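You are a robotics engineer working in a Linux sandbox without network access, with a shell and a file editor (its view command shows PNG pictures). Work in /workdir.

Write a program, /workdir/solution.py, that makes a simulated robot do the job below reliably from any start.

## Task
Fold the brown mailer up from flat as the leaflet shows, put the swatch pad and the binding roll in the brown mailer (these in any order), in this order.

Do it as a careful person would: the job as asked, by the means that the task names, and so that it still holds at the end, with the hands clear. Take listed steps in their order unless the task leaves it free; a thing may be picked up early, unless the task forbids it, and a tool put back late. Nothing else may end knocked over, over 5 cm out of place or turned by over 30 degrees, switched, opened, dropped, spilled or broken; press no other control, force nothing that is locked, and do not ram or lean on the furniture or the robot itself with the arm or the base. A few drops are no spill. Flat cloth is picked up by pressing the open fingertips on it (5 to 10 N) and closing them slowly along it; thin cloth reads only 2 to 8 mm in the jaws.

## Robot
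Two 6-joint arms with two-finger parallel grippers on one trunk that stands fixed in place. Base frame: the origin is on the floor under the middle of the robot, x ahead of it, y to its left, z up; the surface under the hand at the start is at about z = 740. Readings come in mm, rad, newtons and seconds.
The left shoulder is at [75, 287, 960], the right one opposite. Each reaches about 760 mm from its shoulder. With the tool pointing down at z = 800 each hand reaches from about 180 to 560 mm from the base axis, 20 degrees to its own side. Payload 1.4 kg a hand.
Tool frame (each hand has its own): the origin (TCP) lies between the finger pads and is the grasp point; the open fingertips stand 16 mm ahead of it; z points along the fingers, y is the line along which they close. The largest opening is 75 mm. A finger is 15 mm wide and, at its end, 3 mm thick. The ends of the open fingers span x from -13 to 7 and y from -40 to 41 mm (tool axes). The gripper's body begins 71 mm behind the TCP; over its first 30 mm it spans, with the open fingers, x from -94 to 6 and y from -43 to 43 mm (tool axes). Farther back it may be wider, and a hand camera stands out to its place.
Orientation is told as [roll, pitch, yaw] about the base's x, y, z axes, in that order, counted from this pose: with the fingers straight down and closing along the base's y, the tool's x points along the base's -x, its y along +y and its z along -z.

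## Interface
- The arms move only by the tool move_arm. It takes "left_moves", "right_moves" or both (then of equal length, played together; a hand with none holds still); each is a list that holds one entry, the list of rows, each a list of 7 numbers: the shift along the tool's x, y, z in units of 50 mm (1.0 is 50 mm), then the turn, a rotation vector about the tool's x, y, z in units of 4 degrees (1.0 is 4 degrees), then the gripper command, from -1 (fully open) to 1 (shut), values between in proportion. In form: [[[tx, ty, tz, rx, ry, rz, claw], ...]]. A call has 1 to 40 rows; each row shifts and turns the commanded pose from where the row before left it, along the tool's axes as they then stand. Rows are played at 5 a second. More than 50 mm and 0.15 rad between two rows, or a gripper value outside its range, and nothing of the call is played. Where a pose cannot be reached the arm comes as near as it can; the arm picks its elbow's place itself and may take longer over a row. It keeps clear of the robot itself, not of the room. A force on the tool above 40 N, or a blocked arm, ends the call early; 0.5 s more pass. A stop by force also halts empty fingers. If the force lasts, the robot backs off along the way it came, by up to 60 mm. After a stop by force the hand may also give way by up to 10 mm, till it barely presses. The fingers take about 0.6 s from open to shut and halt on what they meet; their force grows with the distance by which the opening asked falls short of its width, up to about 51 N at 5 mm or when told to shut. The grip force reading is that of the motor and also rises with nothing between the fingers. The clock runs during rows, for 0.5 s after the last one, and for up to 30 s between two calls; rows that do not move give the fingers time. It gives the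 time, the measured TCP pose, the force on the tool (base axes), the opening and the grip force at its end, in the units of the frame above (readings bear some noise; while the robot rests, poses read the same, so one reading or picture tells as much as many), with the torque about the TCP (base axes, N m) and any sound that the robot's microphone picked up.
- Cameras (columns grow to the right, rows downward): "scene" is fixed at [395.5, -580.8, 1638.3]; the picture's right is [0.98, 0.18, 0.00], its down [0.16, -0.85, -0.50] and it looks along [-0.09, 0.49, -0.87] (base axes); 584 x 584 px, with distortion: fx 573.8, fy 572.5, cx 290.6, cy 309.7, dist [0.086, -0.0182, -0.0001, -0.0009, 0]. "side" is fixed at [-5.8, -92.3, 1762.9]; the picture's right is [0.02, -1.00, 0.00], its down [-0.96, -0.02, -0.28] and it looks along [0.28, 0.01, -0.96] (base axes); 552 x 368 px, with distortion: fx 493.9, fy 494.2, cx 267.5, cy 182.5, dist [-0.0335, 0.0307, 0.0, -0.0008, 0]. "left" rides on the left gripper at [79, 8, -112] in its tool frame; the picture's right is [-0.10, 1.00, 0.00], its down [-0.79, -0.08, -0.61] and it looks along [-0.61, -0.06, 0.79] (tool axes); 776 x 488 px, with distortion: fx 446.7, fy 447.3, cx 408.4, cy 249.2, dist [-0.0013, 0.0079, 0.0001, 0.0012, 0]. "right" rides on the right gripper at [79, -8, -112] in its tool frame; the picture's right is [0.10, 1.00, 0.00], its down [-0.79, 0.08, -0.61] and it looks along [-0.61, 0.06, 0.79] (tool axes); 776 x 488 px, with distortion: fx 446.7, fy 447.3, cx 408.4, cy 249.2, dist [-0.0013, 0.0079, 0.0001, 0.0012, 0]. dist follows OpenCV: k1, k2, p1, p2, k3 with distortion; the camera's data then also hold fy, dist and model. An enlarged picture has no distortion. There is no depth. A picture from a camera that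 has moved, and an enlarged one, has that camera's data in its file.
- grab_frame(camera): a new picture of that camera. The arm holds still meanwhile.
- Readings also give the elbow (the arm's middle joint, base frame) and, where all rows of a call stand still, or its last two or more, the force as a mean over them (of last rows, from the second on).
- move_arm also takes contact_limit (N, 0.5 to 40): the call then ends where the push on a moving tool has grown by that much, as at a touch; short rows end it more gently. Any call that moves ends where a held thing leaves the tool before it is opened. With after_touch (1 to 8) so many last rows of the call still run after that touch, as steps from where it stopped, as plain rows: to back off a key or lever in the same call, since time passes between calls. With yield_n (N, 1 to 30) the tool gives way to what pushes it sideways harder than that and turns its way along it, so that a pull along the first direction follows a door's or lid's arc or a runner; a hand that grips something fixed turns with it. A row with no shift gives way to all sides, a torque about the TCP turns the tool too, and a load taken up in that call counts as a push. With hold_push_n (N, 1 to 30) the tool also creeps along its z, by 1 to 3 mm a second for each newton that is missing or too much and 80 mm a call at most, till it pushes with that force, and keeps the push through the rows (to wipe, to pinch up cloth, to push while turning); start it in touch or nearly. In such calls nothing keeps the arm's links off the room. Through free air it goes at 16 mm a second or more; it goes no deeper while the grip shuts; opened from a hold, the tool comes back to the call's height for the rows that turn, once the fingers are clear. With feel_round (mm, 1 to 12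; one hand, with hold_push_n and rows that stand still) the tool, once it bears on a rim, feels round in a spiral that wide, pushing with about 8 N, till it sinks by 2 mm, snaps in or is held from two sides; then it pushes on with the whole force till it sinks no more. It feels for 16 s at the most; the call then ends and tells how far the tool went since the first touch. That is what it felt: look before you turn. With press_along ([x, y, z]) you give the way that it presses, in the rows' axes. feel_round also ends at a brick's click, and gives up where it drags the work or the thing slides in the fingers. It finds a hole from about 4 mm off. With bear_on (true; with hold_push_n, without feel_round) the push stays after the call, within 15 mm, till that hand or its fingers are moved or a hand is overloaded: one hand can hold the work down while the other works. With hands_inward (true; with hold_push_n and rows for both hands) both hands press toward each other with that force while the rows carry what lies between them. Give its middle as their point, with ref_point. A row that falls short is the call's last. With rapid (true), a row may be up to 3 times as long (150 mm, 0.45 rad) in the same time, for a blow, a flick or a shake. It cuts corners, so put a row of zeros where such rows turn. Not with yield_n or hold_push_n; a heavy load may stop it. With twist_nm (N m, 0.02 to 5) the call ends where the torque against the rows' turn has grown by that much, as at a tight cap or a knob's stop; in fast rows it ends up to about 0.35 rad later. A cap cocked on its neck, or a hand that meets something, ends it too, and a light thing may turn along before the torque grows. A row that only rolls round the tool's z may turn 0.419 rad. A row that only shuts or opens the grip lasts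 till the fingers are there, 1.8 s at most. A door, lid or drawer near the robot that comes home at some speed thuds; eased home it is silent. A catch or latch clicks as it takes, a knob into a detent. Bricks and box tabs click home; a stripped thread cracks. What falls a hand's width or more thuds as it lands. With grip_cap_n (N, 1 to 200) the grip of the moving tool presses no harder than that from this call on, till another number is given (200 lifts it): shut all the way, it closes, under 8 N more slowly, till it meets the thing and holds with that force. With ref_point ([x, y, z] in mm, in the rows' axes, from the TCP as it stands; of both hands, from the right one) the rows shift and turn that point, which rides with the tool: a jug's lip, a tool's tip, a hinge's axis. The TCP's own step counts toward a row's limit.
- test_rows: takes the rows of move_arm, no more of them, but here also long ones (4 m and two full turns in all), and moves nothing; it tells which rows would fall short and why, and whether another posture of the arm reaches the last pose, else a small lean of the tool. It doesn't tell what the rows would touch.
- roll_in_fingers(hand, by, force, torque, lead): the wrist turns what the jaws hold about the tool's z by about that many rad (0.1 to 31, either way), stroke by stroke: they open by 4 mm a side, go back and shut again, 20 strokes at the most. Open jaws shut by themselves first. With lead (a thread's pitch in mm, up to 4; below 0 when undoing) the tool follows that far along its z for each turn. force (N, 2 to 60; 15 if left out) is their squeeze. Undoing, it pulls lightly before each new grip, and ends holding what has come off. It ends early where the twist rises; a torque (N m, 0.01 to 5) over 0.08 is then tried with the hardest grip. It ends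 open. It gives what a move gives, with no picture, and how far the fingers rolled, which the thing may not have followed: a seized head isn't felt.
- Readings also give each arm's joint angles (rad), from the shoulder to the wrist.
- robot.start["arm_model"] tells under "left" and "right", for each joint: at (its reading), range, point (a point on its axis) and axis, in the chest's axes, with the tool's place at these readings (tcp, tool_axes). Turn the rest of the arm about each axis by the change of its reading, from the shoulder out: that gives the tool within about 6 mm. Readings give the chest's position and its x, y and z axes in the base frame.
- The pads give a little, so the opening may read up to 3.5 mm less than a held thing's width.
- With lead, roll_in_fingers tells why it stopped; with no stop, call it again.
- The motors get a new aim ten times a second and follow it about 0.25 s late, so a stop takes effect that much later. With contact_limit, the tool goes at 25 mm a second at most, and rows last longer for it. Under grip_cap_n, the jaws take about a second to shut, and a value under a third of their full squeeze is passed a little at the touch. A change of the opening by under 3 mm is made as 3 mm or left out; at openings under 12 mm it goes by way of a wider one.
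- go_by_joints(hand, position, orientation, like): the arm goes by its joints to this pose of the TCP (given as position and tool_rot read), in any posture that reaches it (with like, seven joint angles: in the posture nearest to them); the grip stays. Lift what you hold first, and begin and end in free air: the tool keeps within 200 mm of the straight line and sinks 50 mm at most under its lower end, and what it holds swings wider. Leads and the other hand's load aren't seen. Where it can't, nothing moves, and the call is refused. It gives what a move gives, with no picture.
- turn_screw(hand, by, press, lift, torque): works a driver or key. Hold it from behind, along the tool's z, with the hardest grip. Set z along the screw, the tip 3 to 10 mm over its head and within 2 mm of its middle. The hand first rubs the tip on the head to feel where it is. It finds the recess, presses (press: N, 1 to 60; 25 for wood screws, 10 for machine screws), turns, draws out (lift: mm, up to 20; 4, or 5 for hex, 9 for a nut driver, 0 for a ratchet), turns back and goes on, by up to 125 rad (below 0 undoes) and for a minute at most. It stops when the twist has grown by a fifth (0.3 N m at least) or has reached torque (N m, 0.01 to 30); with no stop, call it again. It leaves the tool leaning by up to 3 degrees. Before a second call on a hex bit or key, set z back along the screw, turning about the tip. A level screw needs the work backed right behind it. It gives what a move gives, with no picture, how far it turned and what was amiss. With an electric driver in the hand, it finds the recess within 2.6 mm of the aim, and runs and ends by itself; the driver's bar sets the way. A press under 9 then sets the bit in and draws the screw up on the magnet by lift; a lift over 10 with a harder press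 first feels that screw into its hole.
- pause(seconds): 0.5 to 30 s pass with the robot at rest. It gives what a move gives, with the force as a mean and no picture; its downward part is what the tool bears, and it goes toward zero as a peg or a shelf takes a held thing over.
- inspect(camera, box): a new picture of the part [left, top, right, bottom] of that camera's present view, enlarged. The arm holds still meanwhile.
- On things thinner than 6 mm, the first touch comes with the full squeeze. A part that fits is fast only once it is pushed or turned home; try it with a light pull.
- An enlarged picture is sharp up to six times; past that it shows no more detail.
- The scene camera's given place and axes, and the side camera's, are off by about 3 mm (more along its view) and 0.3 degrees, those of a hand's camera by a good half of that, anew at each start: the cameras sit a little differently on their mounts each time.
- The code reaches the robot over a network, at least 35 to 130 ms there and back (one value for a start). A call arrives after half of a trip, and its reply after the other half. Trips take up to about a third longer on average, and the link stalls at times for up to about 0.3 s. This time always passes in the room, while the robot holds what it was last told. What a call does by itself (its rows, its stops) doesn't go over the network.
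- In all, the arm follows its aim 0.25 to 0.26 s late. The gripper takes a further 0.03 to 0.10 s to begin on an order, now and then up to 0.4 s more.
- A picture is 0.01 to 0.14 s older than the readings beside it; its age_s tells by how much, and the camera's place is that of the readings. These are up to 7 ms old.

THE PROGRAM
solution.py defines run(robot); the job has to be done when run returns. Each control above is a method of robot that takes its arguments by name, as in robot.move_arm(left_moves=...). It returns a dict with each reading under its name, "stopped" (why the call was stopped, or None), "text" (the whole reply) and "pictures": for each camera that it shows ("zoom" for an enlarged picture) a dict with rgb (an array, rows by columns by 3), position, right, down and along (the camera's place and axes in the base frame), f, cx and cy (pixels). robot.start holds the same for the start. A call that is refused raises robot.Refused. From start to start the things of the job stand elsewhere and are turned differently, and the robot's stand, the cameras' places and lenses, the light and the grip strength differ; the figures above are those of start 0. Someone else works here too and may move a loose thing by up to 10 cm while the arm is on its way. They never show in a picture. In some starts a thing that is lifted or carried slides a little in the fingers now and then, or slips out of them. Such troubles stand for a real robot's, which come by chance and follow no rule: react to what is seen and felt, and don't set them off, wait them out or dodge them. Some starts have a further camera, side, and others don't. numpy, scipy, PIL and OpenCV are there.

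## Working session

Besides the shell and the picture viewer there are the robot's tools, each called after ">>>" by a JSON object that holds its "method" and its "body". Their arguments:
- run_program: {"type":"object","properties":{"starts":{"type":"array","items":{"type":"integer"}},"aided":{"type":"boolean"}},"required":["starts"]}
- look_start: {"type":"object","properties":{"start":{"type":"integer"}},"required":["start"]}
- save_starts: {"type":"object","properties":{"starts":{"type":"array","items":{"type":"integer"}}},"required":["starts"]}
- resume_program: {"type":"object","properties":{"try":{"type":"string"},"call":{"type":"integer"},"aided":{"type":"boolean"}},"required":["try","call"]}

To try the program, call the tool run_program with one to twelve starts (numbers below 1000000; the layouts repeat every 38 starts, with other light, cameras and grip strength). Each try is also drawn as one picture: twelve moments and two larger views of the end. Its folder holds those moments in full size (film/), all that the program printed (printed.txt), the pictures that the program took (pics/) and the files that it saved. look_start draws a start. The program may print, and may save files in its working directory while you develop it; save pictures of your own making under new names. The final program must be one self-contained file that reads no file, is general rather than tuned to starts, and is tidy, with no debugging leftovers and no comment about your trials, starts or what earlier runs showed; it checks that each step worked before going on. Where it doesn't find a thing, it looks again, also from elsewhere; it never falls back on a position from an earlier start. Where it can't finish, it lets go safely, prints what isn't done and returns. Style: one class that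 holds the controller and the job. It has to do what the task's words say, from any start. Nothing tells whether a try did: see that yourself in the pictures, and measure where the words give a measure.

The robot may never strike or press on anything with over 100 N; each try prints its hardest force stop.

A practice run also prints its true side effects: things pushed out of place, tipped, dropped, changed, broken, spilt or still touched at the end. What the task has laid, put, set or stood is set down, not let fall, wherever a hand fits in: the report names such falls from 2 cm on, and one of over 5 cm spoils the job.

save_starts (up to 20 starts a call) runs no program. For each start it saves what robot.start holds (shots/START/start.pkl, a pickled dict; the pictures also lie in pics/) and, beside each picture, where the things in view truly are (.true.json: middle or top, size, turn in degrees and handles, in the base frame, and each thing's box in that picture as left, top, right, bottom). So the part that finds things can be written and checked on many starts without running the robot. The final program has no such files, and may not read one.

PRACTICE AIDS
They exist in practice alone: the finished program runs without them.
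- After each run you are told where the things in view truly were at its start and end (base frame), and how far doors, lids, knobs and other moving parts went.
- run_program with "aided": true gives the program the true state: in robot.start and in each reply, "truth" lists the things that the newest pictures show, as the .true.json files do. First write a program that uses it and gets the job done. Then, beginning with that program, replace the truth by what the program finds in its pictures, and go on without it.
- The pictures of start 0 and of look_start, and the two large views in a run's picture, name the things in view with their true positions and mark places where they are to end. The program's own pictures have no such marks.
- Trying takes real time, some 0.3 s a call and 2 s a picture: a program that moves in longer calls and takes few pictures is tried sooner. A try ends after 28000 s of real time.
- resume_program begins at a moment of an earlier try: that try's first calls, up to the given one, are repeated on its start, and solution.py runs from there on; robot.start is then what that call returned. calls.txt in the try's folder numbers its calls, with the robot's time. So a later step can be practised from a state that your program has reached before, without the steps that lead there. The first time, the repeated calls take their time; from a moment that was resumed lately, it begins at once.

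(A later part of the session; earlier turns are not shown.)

```bash
cd /workdir; cat src/d_job.py
```

```text
    # ---- Trying and checking

    def round_lid(self, hand, start, end):
        """The steps that lead a hand from one step to another, clear of a standing lid."""
        def aside(step):
            u, v, z = step.point
            return [self.within_reach(hand, step._replace(point=vec(u - 12 * (u < 20), out, z)))
                    for out in np.arange(v + 60, 280, 60) if u > -60]

        if self.angles.get('back', 0) < 45:
            return [end]
        return [*aside(start), *aside(end)[::-1], end]

    def fly(self, hand, step):
        """Brings an empty hand from anywhere to a step, or as near to it as it reaches."""
        _, axes, mirror = self.frame(hand)
        here = Step(self.tip(hand), axes.T @ self.aim[hand][1] @ mirror)
        self.travel(hand, *self.round_lid(hand, here, self.within_reach(hand, step)))

    def park(self, hand):
        self.travel(hand, self.within_reach(hand, OVERVIEW))

    def review(self, hand, crease=''):
        """Looks at the mailer from where that crease shows best, and parks the hand."""
        walls = [wall for wall in WALL_VIEWS if wall in crease and self.angles.get(wall, 0) > 45]
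        self.park(hand)
        for wall in walls:
            self.travel(hand, self.within_reach(hand, WALL_VIEWS[wall]))
        self.look(hand, *[crease] * bool(crease), anywhere=True)
        if walls:
            self.park(hand)

    def withdraw(self, hand):
        """Lets go, and draws the hand back along its fingers and up."""
        self.holding.pop(hand, None)
        self.take_stock(hand)
        if self.reading[f'{hand}_finger_force'] > 5 and self.width(hand) > 2:
            self.grip(hand, min(self.width(hand) + 14, JAWS), grip_cap_n=200)
        origin, axes, _ = self.frame(hand)
        for back, height in ((45, 70), (25, 120)):
            point = self.tip(hand) - back * self.aim[hand][1][:, 2] @ axes
            with suppress(Trouble):
                self.move(hand, Step(np.maximum(point, (-999, -999, height)), speed=15),
                          grip_cap_n=200)

    def recover(self):
        """Takes both hands out of the work, the one that holds it last."""
        for hand in sorted(HANDS, key=self.holding.__contains__):
            with suppress(Trouble):
                if hand in self.holding or self.tip(hand)[2] < 125 or self.tip(hand)[0] > 0:
                    self.withdraw(hand)
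                self.fly(hand, OVERVIEW)

    def hold(self, hand, name):
        """Pins the mailer's floor to the table, and draws the mailer home if it has wandered."""
        step = HOLDS[name]
        if self.holding.get(hand) == name and self.near_home():
            return
        self.unhold()
        self.travel(hand, Step(step.point + (-30, 10, 85), step.turn, step.opening))
        if self.land(hand, Step(step.point, step.turn)) > 15:
            raise Trouble('the fingers do not come down on the floor of the mailer')
        if not self.near_home():
            self.slide({hand: Step(self.tip(hand))}, self.home)
        point, push = self.tip(hand), step.push + 8 * UP
        for _ in range(4):
            self.move(hand, Step(point, push=push, rows=3))
            self.note('hold')
            lacking = -step.push[2] - self.bearing(hand)
            if -8 < lacking < 2:
                break
            push = push - np.clip(lacking, -4, 6) * UP
        self.holding[hand] = name

    def near_home(self):
        return np.linalg.norm((self.pose - self.home) * (1, 1, 3)) < 24

    def unhold(self):
        for hand in list(self.holding):
            origin, axes, _ = self.frame(hand)
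            place, turn = self.aim[hand]
            point = (place + turn @ TIP - origin) @ axes
            self.move(hand, Step(point, rows=4), Step(point + 8 * UP, speed=5),
                      Step(point + (-30, 10, 85)))
            del self.holding[hand]
            self.park(hand)

    def bend(self, hand, action, crease, least, hold=None):
        """Folds a crease by an action, till it is seen to stay at that angle at least."""
        if hold:
            self.hold(OTHER[hand], hold)
        self.review(hand, crease)
        if self.angles[crease] < least:
            action(hand, crease)
            self.review(hand, crease)
        if self.angles[crease] < least:
            raise Trouble(f'the crease of the {crease} panel does not stay folded')

    # ---- Front and back wall

    def crease_wall(self, hand, wall):
        """Breaks a wall's crease: one finger stands by the crease, the other lifts the rim."""
        s, v, lean, height = (1, 113, -7, 55.5) if wall == 'back' else (-1, 65, 0, 58)
        rest = np.radians(max(self.angles.get(wall, 0), 0))
        span, rim = 7 + height * np.cos(rest), height * np.sin(rest)
        level, gap = np.degrees(np.arctan2(rim, span)) + 2.5, np.hypot(span, rim) + 5.5
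        spot, offset = vec(s * 57, v, CARD + 2), np.zeros(3)

        def step(roll, squeeze=0, push=(0, 0), above=0, slid=0):
            turn = tool(-90, -s * roll, lean)
            return Step(spot + offset + (s * slid, 0, 0) - above * turn[:, 2] * (1, 0, 1), turn,
                        gap - squeeze, (-s * push[0], 0, -push[1]),
                        (0, -s * (gap - min(squeeze, 7) - slid) / 2, 16), rows=3)

        def standing():
            return self.tip(hand, (0, -s * self.width(hand) / 2, 16))

        def regulated(down, wanted):
            return down + np.clip(wanted - self.bearing(hand), -5, 5)

        def feel_for_rim(down):
            """Dips the far finger bit by bit till it catches; gives the roll and the opening."""
            catches = 0
            for roll in np.arange(level, level - 12, -1.3):
                stood, pinch = standing(), step(roll, 17, (0, down))
                self.move(hand, step(roll, 0, (0, down)), pinch, pinch._replace(rows=2),
                          grip_cap_n=12)
                self.note(f'probe{roll:.1f} {standing()}')
                caught = self.width(hand) * (self.width(hand) > pinch.opening + 5
                                             and self.reading[f'{hand}_finger_force'] > 4)
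                catches += caught > 0
                if catches == 2 + min(rim // 2.5, 3) or s * (standing() - stood)[0] > 4.5:
                    break
            return roll, caught

        self.travel(hand, step(level, above=80))
        self.look(hand)
        for attempt in range(8):
            self.move(hand, step(level, above=12), step(level)._replace(speed=4),
                      step(level, 0, (0, 10)))
            down = 10 + np.clip(0.8 * (23 - self.bearing(hand)), -5, 14)
            self.move(hand, step(level, 0, (0, down)))
            self.note(f'down {level:.0f} {standing()}')
            stood, down = standing(), regulated(down, 23)
            if abs(spot - stood)[0] < 2.5 and abs(spot - stood)[1] < 6:
                first, caught = feel_for_rim(down)
                if caught > height:
                    break
                spot[0] = stood[0] - s * (4 if caught else 4 * (-1) ** attempt)
            self.move(hand, Step(self.tip(hand), None, self.width(hand) + 3, rows=3),
                      Step(self.tip(hand) + 12 * UP, speed=6))
            offset += 0.8 * (spot - stood) * (1, 1, 0)
        else:
            raise Trouble(f'the finger does not catch the rim of the {wall} wall')
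        offset[0] -= s * (gap - 7 - caught)
        for roll in np.arange(first, 40, 4.5):
            lift = step(roll, gap - 42, (6 + s / 2, regulated(down, 26)),
                        slid=gap - 7 - self.width(hand))
            if self.width(hand) < 47 or self.room(hand, [lift]) < 8:
                break
            self.move(hand, lift, grip_cap_n=np.interp(roll - first, (4, 14), (13, 18)))
            self.note(f'roll{roll:.0f} {standing()}')
            down = -lift.push[2]
        self.wait(4)
        self.move(hand, step(roll - 4.5, 0, (0, 6)), step(15, 0, (0, 3)), step(15, above=80))
        self.grip(hand, JAWS, grip_cap_n=200)
        self.angles[wall] = 14

    def overfold(self, hand, wall, v):
        """Presses a wall on till its ears bear on the blank, and waits till its crease has set."""
        s = 1 if wall == 'back' else -1
        _, axes, mirror = self.frame(hand)
        turn = axes.T @ self.aim[hand][1] @ mirror
        for angle, force in ((136, 6), (142, 8), (146, 10), (149, 12), (149, 12)):
            u, _, z = self.tip(hand)
            radius = np.clip(np.hypot(u - 64 * s, z), 34, 54)
            point = touch([wall], {wall: angle}, (s * (64 + radius), v), turn)
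            outward, _, normal = fold({wall: angle})[wall][0].T
            self.move(hand, Step(point, push=force * normal + s * outward * (44 - radius) / 4,
                                 speed=3, rows=3))
            self.note(f'over{angle}')
        self.wait(15)
        self.angles.update({wall: 88, **{f'{side} {wall} ear': -20 - 8 * s for side in HANDS}})

    def lift_lid(self, hand, wall):
        """Takes the lid's wing between the open fingers and swings the back wall up with it."""
        def under(angle, push=2, out=0, above=0):
            # Wall angle, the tool's yaw, roll and twist.
            yaw, roll, twist = blend(angle, [(10, 38, 68, 10), (35, 32, 76, 25), (50, 28, 75, 38),
                                             (70, 20, 68, 52), (90, 14, 62, 65), (120, 15, 62, 72)])
            turn, shift = fold({wall: angle})[wall]
            return Step(turn @ (198 - out / 2, 142 + out, 0) + shift + above * UP,
                        tool(yaw, roll) @ spin((0, 0, twist)), JAWS, push * turn[:, 2],
                        (5.5, JAWS / 2, -24), 12)

        first = max(self.angles[wall] - 4, 9.5)
        self.travel(hand, under(first, 0, 50, 80))
        self.move(hand, under(first, 0, 48, 10), under(first, 0, 42), under(first, 0))
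        self.note('under')
        self.move(hand, *map(under, np.linspace(first + 8, 120, 12)))
        self.note('lift')
        self.wait(4)
        self.move(hand, *(under(angle, 0) for angle in range(110, 50, -10)), under(55, 0, 55))
        self.angles[wall] = 60
        self.travel(hand, self.within_reach(hand, BESIDE_LID))

    def raise_back_wall(self, hand, wall):
        def behind(angle, push=1.5, out=0):
            # Wall angle, the tool's yaw, roll and lean, the spot of the card under the tip.
            *turn, u, v = blend(angle, [(45, 35, 52, 0, 200, 108), (70, 25, 45, 0, 200, 108),
                                        (90, 10, 30, 5, 190, 102), (110, -20, 22, 8, 150, 80),
                                        (125, -55, 22, 10, 112, 62), (132, -70, 22, 10, 108, 60)])
            turn, normal = tool(*turn), fold({wall: angle})[wall][0][:, 2]
            point = touch([wall, 'lid', 'left wing'], {wall: angle}, (u, v), turn)
            return Step(point + (0, out, 0), turn, 0, push * normal, speed=12)

        first = self.angles[wall] - 8
        self.travel(hand, self.within_reach(hand, BESIDE_LID), behind(first, 0, 56))
        self.move(hand, behind(first, 0), *map(behind, np.linspace(first + 5, 132, 16)))
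        self.overfold(hand, wall, 60)
        self.move(hand, *(behind(angle, 0) for angle in range(140, 70, -5)), behind(75, 0, 62))
        self.travel(hand, self.within_reach(hand, BESIDE_LID))
        self.park(hand)
        self.unhold()

    @staticmethod
    def behind_front_wall(angle, push=5):
        turn, normal = tool(-90, -20, 31), fold({'front': angle})['front'][0][:, 2]
        return Step(touch(['front'], {'front': angle}, (-108, 67), turn), turn, 0, push * normal,
                    speed=10)

    def push_front_wall(self, hand, *lasts):
        self.follow(hand, *([self.behind_front_wall(angle) for angle in range(last - 15, last + 1, 5)]
                            for last in lasts))

    def leave_front_wall(self, hand, first, last):
        """Lets the front wall spring back slowly, and takes the hand away."""
        steps = [self.behind_front_wall(angle, 0) for angle in range(first, last - 1, -10)]
        self.move(hand, *steps, self.within_reach(hand, Step((-95, 90, 100), steps[0].turn)))

    def lift_front_wall(self, hand, wall):
        """Slides the fingertips under the front wall's rim and swings the wall up."""
        behind = self.behind_front_wall
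        self.travel(hand, Step((-135, 80, 100), behind(0).turn, 0))
        low = max(self.land(hand, Step(vec(-136, 67, 0), behind(0).turn)), -1) + 3.5
        self.note(f'land {low:.1f}')
        self.move(hand, Step((-136, 67, low), rows=3))
        for u, push, rise in ((-124, 0, 0), (-120, 1, 1), (-116, 3, 2), (-114, 5, 4)):
            self.move(hand, behind(30, push)._replace(point=vec(u, 67, low + rise), rows=3))
        self.note('under')
        self.push_front_wall(hand, 45, 65, 85, 105)
        self.wait(4)
        self.leave_front_wall(hand, 100, 50)
        self.angles[wall] = 60

    def get_behind_front_wall(self, hand):
        step = self.behind_front_wall(min(self.angles['front'] - 10, 62), 0)
        self.travel(hand, self.within_reach(hand, Step((-95, 90, 100), step.turn, 0)))
        self.move(hand, drawn_back(step, 0, 25), step)

    def raise_front_wall(self, hand, wall):
        self.get_behind_front_wall(hand)
        self.push_front_wall(hand, 80, 100, 115, 130)
        self.overfold(hand, wall, 67)
        self.leave_front_wall(hand, 140, 70)

    def square_front_wall(self, hand, wall):
        """Pushes the front wall upright again, so that its ears sink below the sides' tops."""
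        self.get_behind_front_wall(hand)
        self.follow(hand, [self.behind_front_wall(80, 0), self.behind_front_wall(97, 3)],
                    *[[self.behind_front_wall(97, 3)]] * 2)
        self.wait(8)
        self.leave_front_wall(hand, 90, 70)
        self.angles[wall] = 85

    # ---- Ears

    def fold_ear(self, hand, name):
        wall = name.split()[1]
        ear, s, table = f'left {wall} ear', 1 if wall == 'back' else -1, EAR_PATHS[hand, wall]

        def on_ear(angle, push=3):
            *turn, along, up = blend(angle, table)
            turn, angles = tool(*turn), {wall: self.angles[wall], ear: angle}
            return Step(touch([ear], angles, (s * (64 + up), 100 + along), turn), turn, 0,
                        push * fold(angles)[ear][0][:, 2], speed=10)

        first = table[0][0]
        if wall == 'back':
            self.travel(hand, drawn_back(on_ear(first, 0), 95, 25))
            self.look(hand, name)
            first = min(first, self.angles[name] - 16)
        else:
            self.travel(hand, drawn_back(on_ear(first, 0), 35, 60))
        self.move(hand, drawn_back(on_ear(first, 0), 30, 10), on_ear(first, 0))
        self.note('behind')
        self.follow(hand, *([on_ear(last - 12), on_ear(last)] for last in range(-12, 140, 24)),
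                    [on_ear(146)], [on_ear(153)], [on_ear(155)])
        self.wait(12)
        self.note('held')
        end = on_ear(72, 0)
        self.move(hand, *(on_ear(angle, 0) for angle in (145, 130, 115, 100, 85)), end,
                  drawn_back(end, 50, 10), self.within_reach(hand, drawn_back(end, 75, 35)))
        self.angles[name] = 90

    # ---- Side walls

    def side_step(self, hand, v, z, roll, opening, finger=0, push=(0, 0), shift=0, **more):
        """A step across a side wall, with the least lean toward the robot that the reach allows."""
        for lean in range(14, 52, 3):
            u = -15 + (lean - 14) / 2
            if self.room(hand, [Step((u, *spot), tool(0, 0, lean))
                                for spot in ((92, 66), (92, 10), (66, 66))]) > 15:
                break
        return Step(vec(u + shift, v, z + 5.5 * np.sin(np.radians(lean))), tool(0, roll, lean),
                    opening, vec(0, *push), (0, finger * opening / 2, 16), **more)

    def raise_side(self, hand, outer):
        """Bends a side up off the table by its rim, gets a finger under it and swings it up."""
        def step(v, z, roll, *push, **more):
            return self.side_step(hand, v, z, roll, JAWS, 1, push or (0, 0), **more)

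        self.travel(hand, step(225, 90, 12))
        self.look(hand)
        table = max(self.land(hand, step(236, 0, 12)), -3)
        self.move(hand, step(236, table, 12, 0, -6))
        for _ in range(4):
            self.move(hand, step(225, table, 12, -11, -7, speed=2, rows=3))
            self.note(f'rim {table:.1f}')
            if abs(self.bearing(hand) - 7) < 3:
                break
            table += (self.bearing(hand) - 7) / 5
        low = self.tip(hand)[2]
        for z in (4, 12, 22, 31, 38, 43, 47, 50, 53, 56):
            self.move(hand, step(163 + np.sqrt(62 ** 2 - z ** 2), table + z, 12,
                                 -max(9 - z / 16, 6.5), 0, rows=2))
            self.note(f'lift{z}')
            if self.tip(hand)[2] > low + 45.5:
                break
        self.wait(4)
        self.note('held')
        self.move(hand, step(222, 42, 20, speed=8), step(245, 35, 38, speed=10))
        self.note('free')
        table = self.land(hand, step(240, 0, 38))
        self.move(hand, step(238, table + 4, 38, rows=3), step(214, table + 4, 38, -2, 0, speed=4))
        self.note(f'under {table:.1f}')
        if self.tip(hand, (0, JAWS / 2, 16))[1] > 219:
            self.move(hand, step(238, table + 5, 38, speed=6))
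            raise Trouble('the finger does not get under the side')
        self.move(hand, *(step(v, z, 38, speed=8)
                          for v, z in ((210, 16), (190, 42), (166, 62), (133, 79), (102, 88))))
        self.note('up')
        self.wait(5)
        self.move(hand, step(150, 78, 38, speed=12), step(215, 60, 38, speed=14), step(235, 95, 38))
        self.angles.update({outer: 44, f'{hand} top': 10, f'{hand} inner': 4})

    def trace(self, hand, finger, *path):
        """Leads a fingertip across a side: each entry is its v and z, roll, opening and push."""
        for v, z, roll, opening, *push in path:
            self.move(hand, self.side_step(hand, v, z, roll, opening, finger, push, speed=7, rows=3))
            self.note(f'{v},{z}')

    def crease_top(self, hand):
        """Breaks a side's top crease over the ears, and folds it on with the side leaning out."""
        step = partial(self.side_step, hand)
        self.travel(hand, step(230, 92, 40, 13, 1))
        self.move(hand, step(205, 55, 45, 13, -1))
        self.trace(hand, -1, (160, 64, 42, 13, -1, 0), (128, 82, 36, 13, -2, 0),
                   (101, 89, 30, 13, -3, 0), (86, 85, 20, 13, -3, -2), (76, 77, 10, 13, -2, -3),
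                   (93, 75, 10, 13, 0, -3), (107, 68, 10, 13, 1, -3), (119, 58, 10, 13, 1, -3),
                   (129, 47, 10, 13, 0, -3))
        self.wait(5)
        self.note('held')
        self.trace(hand, -1, (145, 62, 15, 13, 0, 0), (175, 70, 25, 13, 0, 0))

    def roll_side(self, hand):
        """Pushes a side upright between the open fingertips and rolls its inner wall over."""
        step = partial(self.side_step, hand)
        self.move(hand, step(185, 115, 45, self.opening[hand], -1), step(175, 66, 50, 66, -1, rows=4))
        self.trace(hand, -1, (150, 66, 50, 66, 0, 0), (122, 74, 50, 64, -1, 0),
                   (104, 77, 50, 57, -2, 0), (86, 76, 46, 50, -3, 0), (68, 70, 34, 45, -4, -1),
                   (67, 59, 22, 43, -3, -4), (69, 43, 12, 37, -2, -4), (73, 30, 0, 33, -1, -2),
                   (85, 23, 0, 22, 0, 0))

    def pinch_side(self, hand):
        """Squeezes a side shut and draws its inner wall down, so that the tabs enter the slots."""
        for z in (18, 13, 11):
            self.move(hand, Step(self.tip(hand), push=-8 * UP, rows=2))
            self.grip(hand, 0, grip_cap_n=200)
            self.wait(1)
            self.note('pinch')
            if self.width(hand) < 11:
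                break
            self.move(hand, Step(self.tip(hand), rows=2))
            self.grip(hand, self.width(hand) + 11)
            self.move(hand, self.side_step(hand, 99, z, 0, self.opening[hand], speed=5, rows=2))
        if not 6 < self.width(hand) < 11:
            raise Trouble('the side is not between the fingers')
        clicks = self.clicks
        self.move(hand, Step(self.tip(hand), rows=2))
        self.grip(hand, 13)
        self.grip(hand, 6.5, grip_cap_n=26)
        self.note('regrip')
        for cap in (26, 22, 19, 17, 15, 13):
            if self.clicks >= clicks + 2 or self.tip(hand)[2] < 13:
                break
            self.move(hand, Step(self.tip(hand), push=-28 * UP, rows=3), grip_cap_n=cap)
            self.note(f'slide{cap}')
        self.move(hand, Step(self.tip(hand), rows=3))
        self.grip(hand, 26, grip_cap_n=200)
        self.move(hand, self.side_step(hand, 100, 78, 0, 26))

    def press_side(self, hand, shift):
        step = partial(self.side_step, hand, shift=shift)
        self.move(hand, step(100, 78, 0, 0, rows=4))
        self.land(hand, step(99, 62, 0, 0))
        for force in (14, 22):
            self.move(hand, Step(self.tip(hand), push=-force * UP, rows=3))
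            self.note(f'press{force}')
        self.move(hand, step(99.5, 66, 0, 0, rows=3), step(100, 82, 0, 0))

    def close_side(self, hand):
        """Rolls a side shut and presses it down till both its tabs have clicked home."""
        self.hold(OTHER[hand], f'{hand} side')
        self.review(hand)
        if self.angles.get(f'{hand} inner', 0) < 45:
            self.crease_top(hand)
        if self.clicks < 2:
            self.angles.update({f'{hand} outer': 50, f'{hand} top': 37, f'{hand} inner': 70})
            self.roll_side(hand)
            self.pinch_side(hand)
            self.press_side(hand, 0)
            if self.clicks == 1:
                self.press_side(hand, 25)
            self.move(hand, self.side_step(hand, 130, 130, 10, 0))
            self.park(hand)
        if self.clicks < 2:
            raise Trouble(f'the tabs of the {hand} side do not click home')
        self.angles.update({f'{hand} {panel}': 90 for panel in ('outer', 'top', 'inner')},
                           front=88, back=88)
        self.review(hand)
```

```bash
cd /workdir; cat src/a_head.py src/b_arm.py
```

```text
"""Folds the mailer up from its flat blank and packs the swatch pad and the binding roll.

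Lengths are in mm, forces in N and angles in degrees, except for joint angles. Moves are
written in the mailer's frame: u toward the lid, v toward the moving hand's own side, z up.
"""
import re
from collections import namedtuple
from contextlib import suppress
from functools import lru_cache, partial
from itertools import product

import cv2
import numpy as np
from scipy.optimize import least_squares
from scipy.spatial import ConvexHull, cKDTree
from scipy.spatial.transform import Rotation

HANDS = ('left', 'right')
SIDE = {'left': 1, 'right': -1}
OTHER = {'left': 'right', 'right': 'left'}
TABLE = 740.0
TABLE_COLOUR, CARD_COLOUR = (82, 102, 123), (184, 154, 119)
CARD = 2.8
JAWS = 75.0
UP = np.array([0.0, 0.0, 1.0])
TIP = (0, 0, 16)
FINGERS_DOWN = np.diag([-1.0, 1.0, -1.0])

# The arm: link lengths, joint ranges, the motors' stiffness (N m / rad) and the joints' sag
# beyond the motors (degrees / N m).
UPPER_ARM, FOREARM, FOREARM_KINK, WRIST = 264.0, 252.2, 0.2408, 74.0
WRIST_TO_TCP = np.array([43.8, 0.0, 166.4])
JOINT_MIN = np.array([-2.58, -1.53, 0.035, -1.535, -1.535, -2.059])
JOINT_MAX = np.array([2.58, 2.05, 3.05, 1.535, 1.535, 2.059])
STIFFNESS = np.array([300.0, 330.0, 400.0, 17.0, 15.0, 9.0])
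SAG = np.array([0.07, 0.075, 0.02, 0.55, 0.7, 0.7])

# A hand may not come nearer to the robot than this x while it is below this z.
CHEST_FRONT, CHEST_TOP = 162.0, 876.0

# The likely size of each error of an arm: joint zeros, sag and play of the joints,
# turn and shift of the arm's foot, turn and shift of the hand's camera.
ARM_ERRORS = np.r_[[2.5] * 6, 1e-3, 0.02, 0.03, 0.2, 0.25, 0.2, [1e-3] * 3, 0.3, 0.2, 0.2,
                   1, 1, 0.4, 6, 6, 5, [0.2] * 3, 1.5, 1.5, 2]

# The places, and the tool's yaw, roll and lean, from which the hands view the flat blank.
SURVEY = (((-30, 150, 170), (0, 0, -5)), ((0, 160, 110), (0, -12, 20)),
          ((-10, 120, 100), (0, 35, 10)), ((40, 120, 120), (40, 45, -10)),
          ((0, 140, 150), (35, 10, 0)), ((10, 90, 120), (-10, 20, 35)),
          ((-10, 140, 150), (-45, 0, 5)), ((-40, 110, 100), (-80, -15, 30)),
          ((0, 130, 120), (-95, -45, 5)), ((40, 140, 110), (-90, 20, 0)),
          ((20, 170, 170), (-85, 0, -10)))

# How a hand sweeps an ear in: the ear's angle, the tool's yaw, roll and lean, and the place of
# the fingertips along and up the ear.
EAR_PATHS = {
    ('left', 'back'): ((-44, 77, 40, -18, 52, 39), (0, 36, 50, -4, 48, 36), (50, 30, 57, 6, 43, 25),
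                       (100, 24, 52, 22, 40, 24), (158, 37, 52, 30, 41, 23)),
    ('right', 'back'): ((-40, 91, 41, -18, 52, 41), (0, 83, 31, -13, 48, 39),
                        (50, 72, 29, -19, 43, 25), (100, 38, 51, -4, 40, 24),
                        (158, 37, 52, 30, 41, 23)),
    ('left', 'front'): ((-32, 79, 7, -39, 50, 24), (0, 66, 21, -34, 47, 22),
                        (50, 33, 26, -33, 43, 22), (100, 53, 23, -34, 40, 23),
                        (158, 62, 3, -41, 41, 22)),
    ('right', 'front'): ((-32, -98, -33, 34, 51, 22), (0, -107, -44, 31, 48, 22),
                         (50, -111, -36, 34, 43, 22), (100, -64, 18, 42, 41, 22),
                         (158, -86, 16, 48, 41, 22))}

# From where the right hand looks for the things: x, how far right of the mailer, yaw and lean.
LOOKOUTS = ((390, 290, 90, -25), (330, 330, 0, -12), (400, 400, 60, -10), (290, 230, 90, -15),
            (450, 300, 110, -10))

# Where a fingertip may press on the flat blank to drag it.
DRAG_SPOTS = ((-93, 92), (-90, 130), (-35, 132), (0, 92), (35, 132), (92, 130), (93, 92))

# The things to pack, in the order in which they go in: length, width and height.
ROLL, PAD = 'binding roll', 'swatch pad'
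THINGS = {ROLL: (54, 54, 32), PAD: (93, 53, 25)}

# One waypoint: the tool point `ref` goes to `point`, and the tool pushes there with `push`.
Step = namedtuple('Step', 'point turn opening push ref speed rows',
                  defaults=(None, None, (0, 0, 0), TIP, 30, 1))
Order = namedtuple('Order', 'place turn opening')
Push = namedtuple('Push', 'force ref')
NO_PUSH = Push(np.zeros(3), np.zeros(3))
Panel = namedtuple('Panel', 'parent hinge axis corners')
View = namedtuple('View', 'position axes focal centre dist colour card table')
Edges = namedtuple('Edges', 'chosen flat pixels across')
Fit = namedtuple('Fit', 'view pose angles edges pose_doubt angle_doubt')


class Trouble(Exception):
    """A step did not work."""


def vec(*values):
    return np.array(values, float)


def spin(vector):
    """The rotation matrix of a rotation vector in degrees."""
    return cv2.Rodrigues(np.radians(np.asarray(vector, float)))[0]


def spin_of(matrix):
    return Rotation.from_matrix(matrix).as_rotvec(degrees=True)


def tool(yaw, roll=0, lean=0):
    """Fingers down, then leaned toward the camera, rolled toward the +y finger and yawed."""
    return spin((0, 0, yaw)) @ spin((-roll, 0, 0)) @ spin((0, -lean, 0)) @ FINGERS_DOWN


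OVERVIEW = Step((-70, 220, 150), tool(-20, 5, 8))
BESIDE_LID = Step((40, 225, 140), tool(-10, 20, 10))
BOX_VIEW = Step((-20, 185, 165), tool(-90), JAWS)
WALL_VIEWS = {'front': Step((20, 205, 135), tool(-90, 0, 5), 0),
              'back': Step((-50, 205, 135), tool(-90, 0, 5), 0)}

# How one hand pins the floor while the other works.
HOLDS = {'back': Step(vec(-26, 55, 5), tool(-100, -50, 8), 0, vec(0, 0, -18)),
         'front': Step(vec(-12, 40, 5), tool(-10, 0, 20), 50, vec(-4, 0, -24)),
         'right ears': Step(vec(26, 40, 5), tool(-8, 0, 37), 50, vec(-4, 0, -24)),
         'left side': Step(vec(15, 40, 5), tool(-32, 0, 42), 50, vec(0, 0, -22)),
         'right side': Step(vec(8, 36, 5), tool(-20, 0, 36), 50, vec(0, 0, -22))}


def drawn_back(step, far, up):
    """The step, taken back along the fingers and raised."""
    return step._replace(point=step.point - far * step.turn[:, 2] + up * UP)


def blend(x, table):
    """Interpolates the rows of a table whose first column is x."""
    table = np.array(table, float)
    return np.array([np.interp(x, table[:, 0], column) for column in table[:, 1:].T])


def subdivide(orders):
    """The orders, with more put between them wherever one row of move_arm would be too long."""
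    close = orders[:1]
    for last, order in zip(orders, orders[1:]):
        shift, swing = order.place - last.place, spin_of(last.turn.T @ order.turn)
        count = int(max(np.linalg.norm(shift) / 49, np.linalg.norm(swing) / 8.5)) + 1
        close += [Order(last.place + shift * part, last.turn @ spin(swing * part), order.opening)
                  for part in np.arange(1, count) / count] + [order]
    return close


def row_between(last, order):
    return np.r_[(order.place - last.place) @ last.turn / 50, spin_of(last.turn.T @ order.turn) / 4,
                 np.clip(1 - 2 * order.opening / JAWS, -1, 1)].round(7).tolist()


def inside(corners, points):
    """Which points lie in a convex polygon."""
    edges = np.roll(corners, -1, 0) - corners
    sides = (edges[:, 0] * (points[..., None, 1] - corners[:, 1])
             - edges[:, 1] * (points[..., None, 0] - corners[:, 0]))
    return (sides >= 0).all(-1) | (sides <= 0).all(-1)


def mailer_panels():
    """The panels of the flat blank, each with the hinge that joins it to its parent."""
    def across(*half):
        return np.array(half + tuple((u, -v) for u, v in half[::-1]), float)

    panels = {
        'floor': Panel(None, None, None, across((-64, 103.3), (64, 103.3))),
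        'front': Panel('floor', (-64, 0), (0, 1), across((-122, 101.4), (-64, 101.4))),
        'back': Panel('floor', (64, 0), (0, -1), across((64, 101.4), (122, 101.4))),
        'lid': Panel('back', (122, 0), (0, -1), across((122, 93), (247, 93))),
        'tuck': Panel('lid', (247, 0), (0, -1),
                      across((247, 88), (278, 88), (288, 85), (295.5, 77), (299, 65)))}
    ear = [(67, 100), (120, 100), (117.7, 135), (104, 161), (70, 161), (67, 157)]
    wing = [(126, 92), (129, 104), (138, 117), (155, 129.5), (178, 142), (223, 142), (240, 92)]
    for hand, s in SIDE.items():
        for name, parent, hinge, corners in (
                ('front ear', 'front', 100, [(-u, v) for u, v in ear]),
                ('back ear', 'back', 100, ear),
                ('wing', 'lid', 92, wing),
                ('outer', 'floor', 103.3,
                 [(-65.4, 103.3), (65.4, 103.3), (65.4, 161.3), (-65.4, 161.3)]),
                ('top', f'{hand} outer', 161.3,
                 [(-65.4, 161.3), (65.4, 161.3), (62, 168), (-62, 168)]),
                ('inner', f'{hand} top', 168, [(-62, 168), (62, 168), (58.7, 225), (-58.7, 225)]),
                ('back tab', f'{hand} inner', 225,
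                 [(22, 225), (47, 225), (45.5, 228), (23.5, 228)]),
                ('front tab', f'{hand} inner', 225,
                 [(-22, 225), (-47, 225), (-45.5, 228), (-23.5, 228)])):
            panels[f'{hand} {name}'] = Panel(parent, (0, s * hinge), (s, 0),
                                             np.array(corners) * (1.0, s))
    return panels


PANELS = mailer_panels()


def fold(angles):
    """Each panel's turn and shift from the flat blank, for the given crease angles."""
    frames = {'floor': (np.eye(3), np.zeros(3))}
    for name, panel in list(PANELS.items())[1:]:
        turn = spin(vec(*panel.axis, 0) * angles.get(name, 0))
        hinge = vec(*panel.hinge, CARD / 2)
        parent_turn, parent_shift = frames[panel.parent]
        frames[name] = parent_turn @ turn, parent_shift + parent_turn @ (hinge - turn @ hinge)
    return frames


def touch(names, angles, spot, turn):
    """Where the tip is when the shut fingers bear on the panels' outside, over a flat spot."""
    back = np.arange(66.0)
    half = np.interp(back, (0, 10, 25, 45, 65), (2.5, 4, 7, 14, 22))
    finger = np.vstack([np.c_[x, y, -back] for x in (5.5 + 0 * back, -6 - back)
                        for y in (half, -half)])
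    panel_turn, panel_shift = fold(angles)[names[0]]
    finger = finger @ turn.T @ panel_turn + (*spot, 0)
    over = np.any([inside(PANELS[name].corners, finger) for name in names], 0)
    return panel_turn @ (*spot, -finger[over, 2].max()) + panel_shift


class MailerJob:
    """The controller of both arms and the job that they do."""

    def __init__(self, robot):
        self.robot = robot
        self.reading = robot.start
        self.errors = {hand: np.zeros(len(ARM_ERRORS)) for hand in HANDS}
        self.order, self.aim, self.push, self.mount = {}, {}, {}, {}
        self.opening = {hand: JAWS for hand in HANDS}
        self.pose = self.home = np.zeros(3)
        self.angles, self.known, self.holding = {}, {}, {}
        self.clicks = 0
        self.things = {}
        self.table = self.clutter = self.berth = None
        for hand in HANDS:
            self.take_stock(hand)
            view, (place, turn) = view_of(robot.start['pictures'][hand]), self.read_pose(hand)
            self.mount[hand] = (view.position - place) @ turn, view.axes @ turn

    # ---- Kinematics

    @staticmethod
    def shoulder(hand):
        return vec(60, 300 * SIDE[hand], 960)

    def forward(self, hand, q):
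        """The TCP's place and turn, and a point on each joint's axis with that axis."""
        heading = spin((0, 0, np.degrees(q[0])))
        out, across = heading[:, 0], heading[:, 1]
        shoulder = self.shoulder(hand) + 20 * out
        elbow = shoulder + UPPER_ARM * (np.sin(q[1]) * out + np.cos(q[1]) * UP)
        bend = q[1] + q[2] - FOREARM_KINK
        wrist = elbow + FOREARM * (np.sin(bend) * out + np.cos(bend) * UP)
        pitched = heading @ spin((0, np.degrees(q[1:4].sum()) - 90, 0))
        flange = wrist + WRIST * pitched[:, 0]
        turn = (pitched @ spin((0, 0, np.degrees(q[4]))) @ spin((-np.degrees(q[5]), 0, 0))
                @ spin((0, 90, 0)))
        points = np.array([self.shoulder(hand), shoulder, elbow, wrist, flange, flange])
        axes = np.array([UP, across, across, across, pitched[:, 2], -turn[:, 2]])
        return flange + turn @ WRIST_TO_TCP, turn, points, axes

    def inverse(self, hand, place, turn):
        """The joint angles of a pose, and how far (mm) it lies inside the arm's reach."""
        flange = place - turn @ WRIST_TO_TCP - self.shoulder(hand)
        heading = np.arctan2(flange[1], flange[0])
        out = vec(np.cos(heading), np.sin(heading), 0)
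        across = vec(-out[1], out[0], 0)
        pitch = np.arctan2(-turn[2, 2], turn[:, 2] @ out)
        ahead = np.cos(pitch) * out - np.sin(pitch) * UP
        above = np.sin(pitch) * out + np.cos(pitch) * UP
        wrist = flange - WRIST * ahead - 20 * out
        span = np.linalg.norm(wrist)
        bend = np.arccos(np.clip((span ** 2 - UPPER_ARM ** 2 - FOREARM ** 2)
                                 / (2 * UPPER_ARM * FOREARM), -1, 1))
        lift = (np.arctan2(wrist @ out, wrist[2])
                - np.arctan2(FOREARM * np.sin(bend), UPPER_ARM + FOREARM * np.cos(bend)))
        elbow = bend + FOREARM_KINK
        q = vec(heading, lift, elbow, pitch - lift - elbow + np.pi / 2,
                np.arcsin(np.clip(turn[:, 2] @ across, -1, 1)),
                np.arctan2(-turn[:, 1] @ above, -turn[:, 0] @ above))
        room = 200 * np.minimum(q - JOINT_MIN, JOINT_MAX - q).min()
        return q, min(room, UPPER_ARM + FOREARM - span)

    def posture(self, hand, place, turn, push=NO_PUSH):
        """A pose's joint angles, and the joints' torques from the arm's weight and from a push."""
        q = self.inverse(hand, place, turn)[0]
        _, _, points, axes = self.forward(hand, q)

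        def torques(at, force):
            return (np.cross(at - points, force) * axes).sum(1) / 1000

        weight = sum(torques(centre, -9.81 * mass * UP) * (np.arange(6) < joints)
                     for centre, mass, joints in ((points[2], 1.0, 2), (points[3], 0.8, 3),
                                                  (points[4], 0.4, 4),
                                                  (place + turn @ (-44, 0, -120), 1.0, 6)))
        return q, weight, torques(place + turn @ push.ref, push.force)

    def corrected(self, hand, posture, errors):
        """Where the tool truly is when the motors read this posture."""
        q, weight, effort = posture
        load = weight - effort
        off = errors[:6] + (SAG + errors[6:12]) * load + errors[12:18] * np.tanh(load / 0.05)
        place, turn, _, _ = self.forward(hand, q + np.radians(off))
        foot, tilt = self.shoulder(hand), spin(errors[18:21])
        return foot + tilt @ (place - foot) + errors[21:24], tilt @ turn

    def order_for(self, hand, place, turn, push):
        """The pose to order so that the soft arm truly gets there and pushes with that force."""
        order_place, order_turn = place, turn
        for _ in range(3):
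            posture = self.posture(hand, order_place, order_turn, push)
            got_place, got_turn = self.corrected(hand, posture, self.errors[hand])
            order_place = order_place + place - got_place
            order_turn = turn @ got_turn.T @ order_turn
        q, room = self.inverse(hand, order_place, order_turn)
        order_place, order_turn, _, _ = self.forward(
            hand, np.clip(q + posture[2] / STIFFNESS, JOINT_MIN, JOINT_MAX))
        too_near = max(-chest_gap(order_place, order_turn), 0)
        if room < 0 or too_near > 30:
            raise Trouble(f'the {hand} hand cannot reach {place.round()}')
        return order_place + (too_near, 0, 0), order_turn

    # ---- Readings

    def read_pose(self, hand):
        turn = Rotation.from_euler('xyz', self.reading[f'{hand}_tool_rot']).as_matrix()
        return vec(*self.reading[f'{hand}_position']), turn @ FINGERS_DOWN

    def true_pose(self, hand):
        return self.corrected(hand, self.posture(hand, *self.read_pose(hand), self.push[hand]),
                              self.errors[hand])

    def take_stock(self, hand):
        """Plans the hand's next move from where it stands now."""
        self.push[hand] = NO_PUSH
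        self.order[hand] = Order(*self.read_pose(hand), self.opening[hand])
        self.aim[hand] = self.true_pose(hand)

    def frame(self, hand, pose=None):
        """The origin and axes of the mailer's frame, and the mirror for this hand's side."""
        x, y, yaw = self.pose if pose is None else pose
        mirror = np.diag([1.0, SIDE[hand], 1.0])
        return vec(x, y, TABLE), spin((0, 0, yaw)) @ mirror, mirror

    def tip(self, hand, ref=TIP):
        """Where a point of the tool is in the mailer's frame."""
        origin, axes, mirror = self.frame(hand)
        place, turn = self.true_pose(hand)
        return (place + turn @ mirror @ ref - origin) @ axes

    def width(self, hand):
        return self.reading[f'{hand}_grip_width']

    def bearing(self, hand):
        """How hard the tool presses down."""
        return self.reading[f'{hand}_wrist_force'][2]

    # ---- Moves

    def target(self, hand, step, pose=None):
        """The TCP's place and turn in the base frame at a step."""
        origin, axes, mirror = self.frame(hand, pose)
        turn = self.aim[hand][1] if step.turn is None else axes @ step.turn @ mirror
        return origin + axes @ step.point - turn @ mirror @ step.ref, turn

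    def room(self, hand, steps, pose=None):
        """How far (mm) the worst of these steps lies inside the arm's reach."""
        return min(self.inverse(hand, *self.target(hand, step, pose))[1] for step in steps)

    def row(self, hand, place, turn, opening, push=NO_PUSH):
        """Takes this as the hand's new aim, and gives the order that leads there."""
        order = Order(*self.order_for(hand, place, turn, push), opening)
        self.aim[hand], self.opening[hand], self.push[hand] = (place, turn), opening, push
        return order

    def straight(self, hand, steps):
        """The orders that go through the steps on straight lines."""
        _, axes, mirror = self.frame(hand)
        rows = []
        for step in steps:
            ref = mirror @ step.ref
            (place, turn), opening, push = self.aim[hand], self.opening[hand], self.push[hand].force
            goal_place, goal_turn = self.target(hand, step)
            start = place + turn @ ref
            shift, swing = goal_place + goal_turn @ ref - start, spin_of(turn.T @ goal_turn)
            spread = 0 if step.opening is None else step.opening - opening
            extra = axes @ step.push - push
            count = int(np.ceil(max(step.rows, np.linalg.norm(shift) / step.speed,
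                                    np.linalg.norm(swing) / 7, np.linalg.norm(extra) / 8)))
            for part in np.arange(1, count + 1) / count:
                now = turn @ spin(swing * part)
                rows.append(self.row(hand, start + shift * part - now @ ref, now,
                                     opening + spread * part, Push(push + extra * part, ref)))
        return rows

    def play(self, orders, carrying=False, **options):
        """Plays each hand's orders, and takes them up again where a mere brush has ended them."""
        moving = list(orders)
        for _ in range(8):
            stop, orders = self.send(orders, options)
            if not stop:
                return
            meant = {hand: orders.get(hand) or [self.order[hand]] for hand in HANDS}
            for hand in HANDS:
                self.order[hand] = Order(*self.read_pose(hand), self.order[hand].opening)
            if carrying or 'held thing' not in stop:
                break
            self.note('brush')
            orders = {hand: some[:1] + some for hand, some in meant.items()}
        for hand in HANDS:
            if hand in moving:
                self.take_stock(hand)
            else:
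                self.send({hand: meant[hand][-1:] * 3}, {})
        raise Trouble(f'a move ended early ({stop})')

    def send(self, orders, options):
        """Calls move_arm; if it stops, tells why and which orders are left."""
        rows = {hand: subdivide([self.order[hand], *some]) for hand, some in orders.items()}
        count = max(map(len, rows.values()))
        rows = {hand: some + some[-1:] * (count - len(some)) for hand, some in rows.items()}
        for first in range(0, count - 1, 40):
            self.reading = self.robot.move_arm(**options, **{
                f'{hand}_moves': [list(map(row_between, some[first:first + 40], some[first + 1:]))]
                for hand, some in rows.items()})
            self.clicks += self.reading['text'].count('click')
            stop = self.reading['stopped'] or ''.join(key for key in self.reading if 'reach' in key)
            if stop:
                reached = first + int((re.findall(r'row (\d+)', stop) or [1])[0])
                return stop, {hand: some[reached:] for hand, some in rows.items()}
        self.order.update({hand: some[-1] for hand, some in rows.items()})
        return None, {}

    def move(self, hand, *steps, **options):
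        self.play({hand: self.straight(hand, steps)}, **options)

    def grip(self, hand, opening, **options):
        """Opens or shuts the fingers in one go, with the arm held still."""
        self.opening[hand] = opening
        self.play({hand: [self.order[hand]._replace(opening=opening)] * 4}, **options)

    def land(self, hand, step):
        """Lowers the tool till it bears on what lies near a step; tells how much higher that is."""
        self.move(hand, drawn_back(step, 0, 18), drawn_back(step, 0, 14))
        free = self.bearing(hand)
        for height in np.arange(11, -8, -2.5):
            self.move(hand, drawn_back(step, 0, height))
            if self.bearing(hand) > free + 6:
                break
        return self.tip(hand, step.ref)[2] - step.point[2]

    def lack(self, hand, step):
        """The further push that would bring the soft arm to this step's point."""
        _, axes, mirror = self.frame(hand)
        place, turn, points, hinges = self.forward(hand, self.inverse(hand, *self.aim[hand])[0])
        levers = np.cross(hinges, place + turn @ mirror @ step.ref - points) @ axes
        give = levers.T * (1 / STIFFNESS + np.radians(SAG)) @ levers / 1000
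        return np.linalg.solve(give + 0.2 * np.eye(3), step.point - self.tip(hand, step.ref))

    def follow(self, hand, *legs):
        """Moves leg by leg against the card's spring, and adds the push that has been lacking."""
        extra = np.zeros(3)
        for leg in legs:
            self.move(hand, *(step._replace(push=step.push + extra) for step in leg))
            self.note(f'leg {leg[-1].point.round()} {(leg[-1].push + extra).round()}')
            extra += np.clip(0.75 * self.lack(hand, leg[-1]), -5, 5)
            extra *= 16 / max(np.linalg.norm(extra), 16)

    def swing(self, hand, step):
        """The orders that turn the joints evenly to a step, through free air."""
        start = self.inverse(hand, *self.aim[hand])[0]
        goal = self.inverse(hand, *self.target(hand, step))[0]
        path = [self.forward(hand, q)[:2] for q in np.linspace(start, goal, 9)]
        length = sum(max(np.linalg.norm(b[0] - a[0]) / 42,
                         np.linalg.norm(spin_of(a[1].T @ b[1])) / 7.5)
                     for a, b in zip(path, path[1:]))
        opening = self.opening[hand] if step.opening is None else step.opening
        return [self.row(hand, *self.forward(hand, q)[:2], opening)
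                for q in np.linspace(start, goal, int(length) + 2)[1:]]

    def travel(self, hand, *steps, **options):
        self.play({hand: [row for step in steps for row in self.swing(hand, step)]}, **options)

    def wait(self, seconds):
        self.reading = self.robot.pause(seconds=seconds)
```

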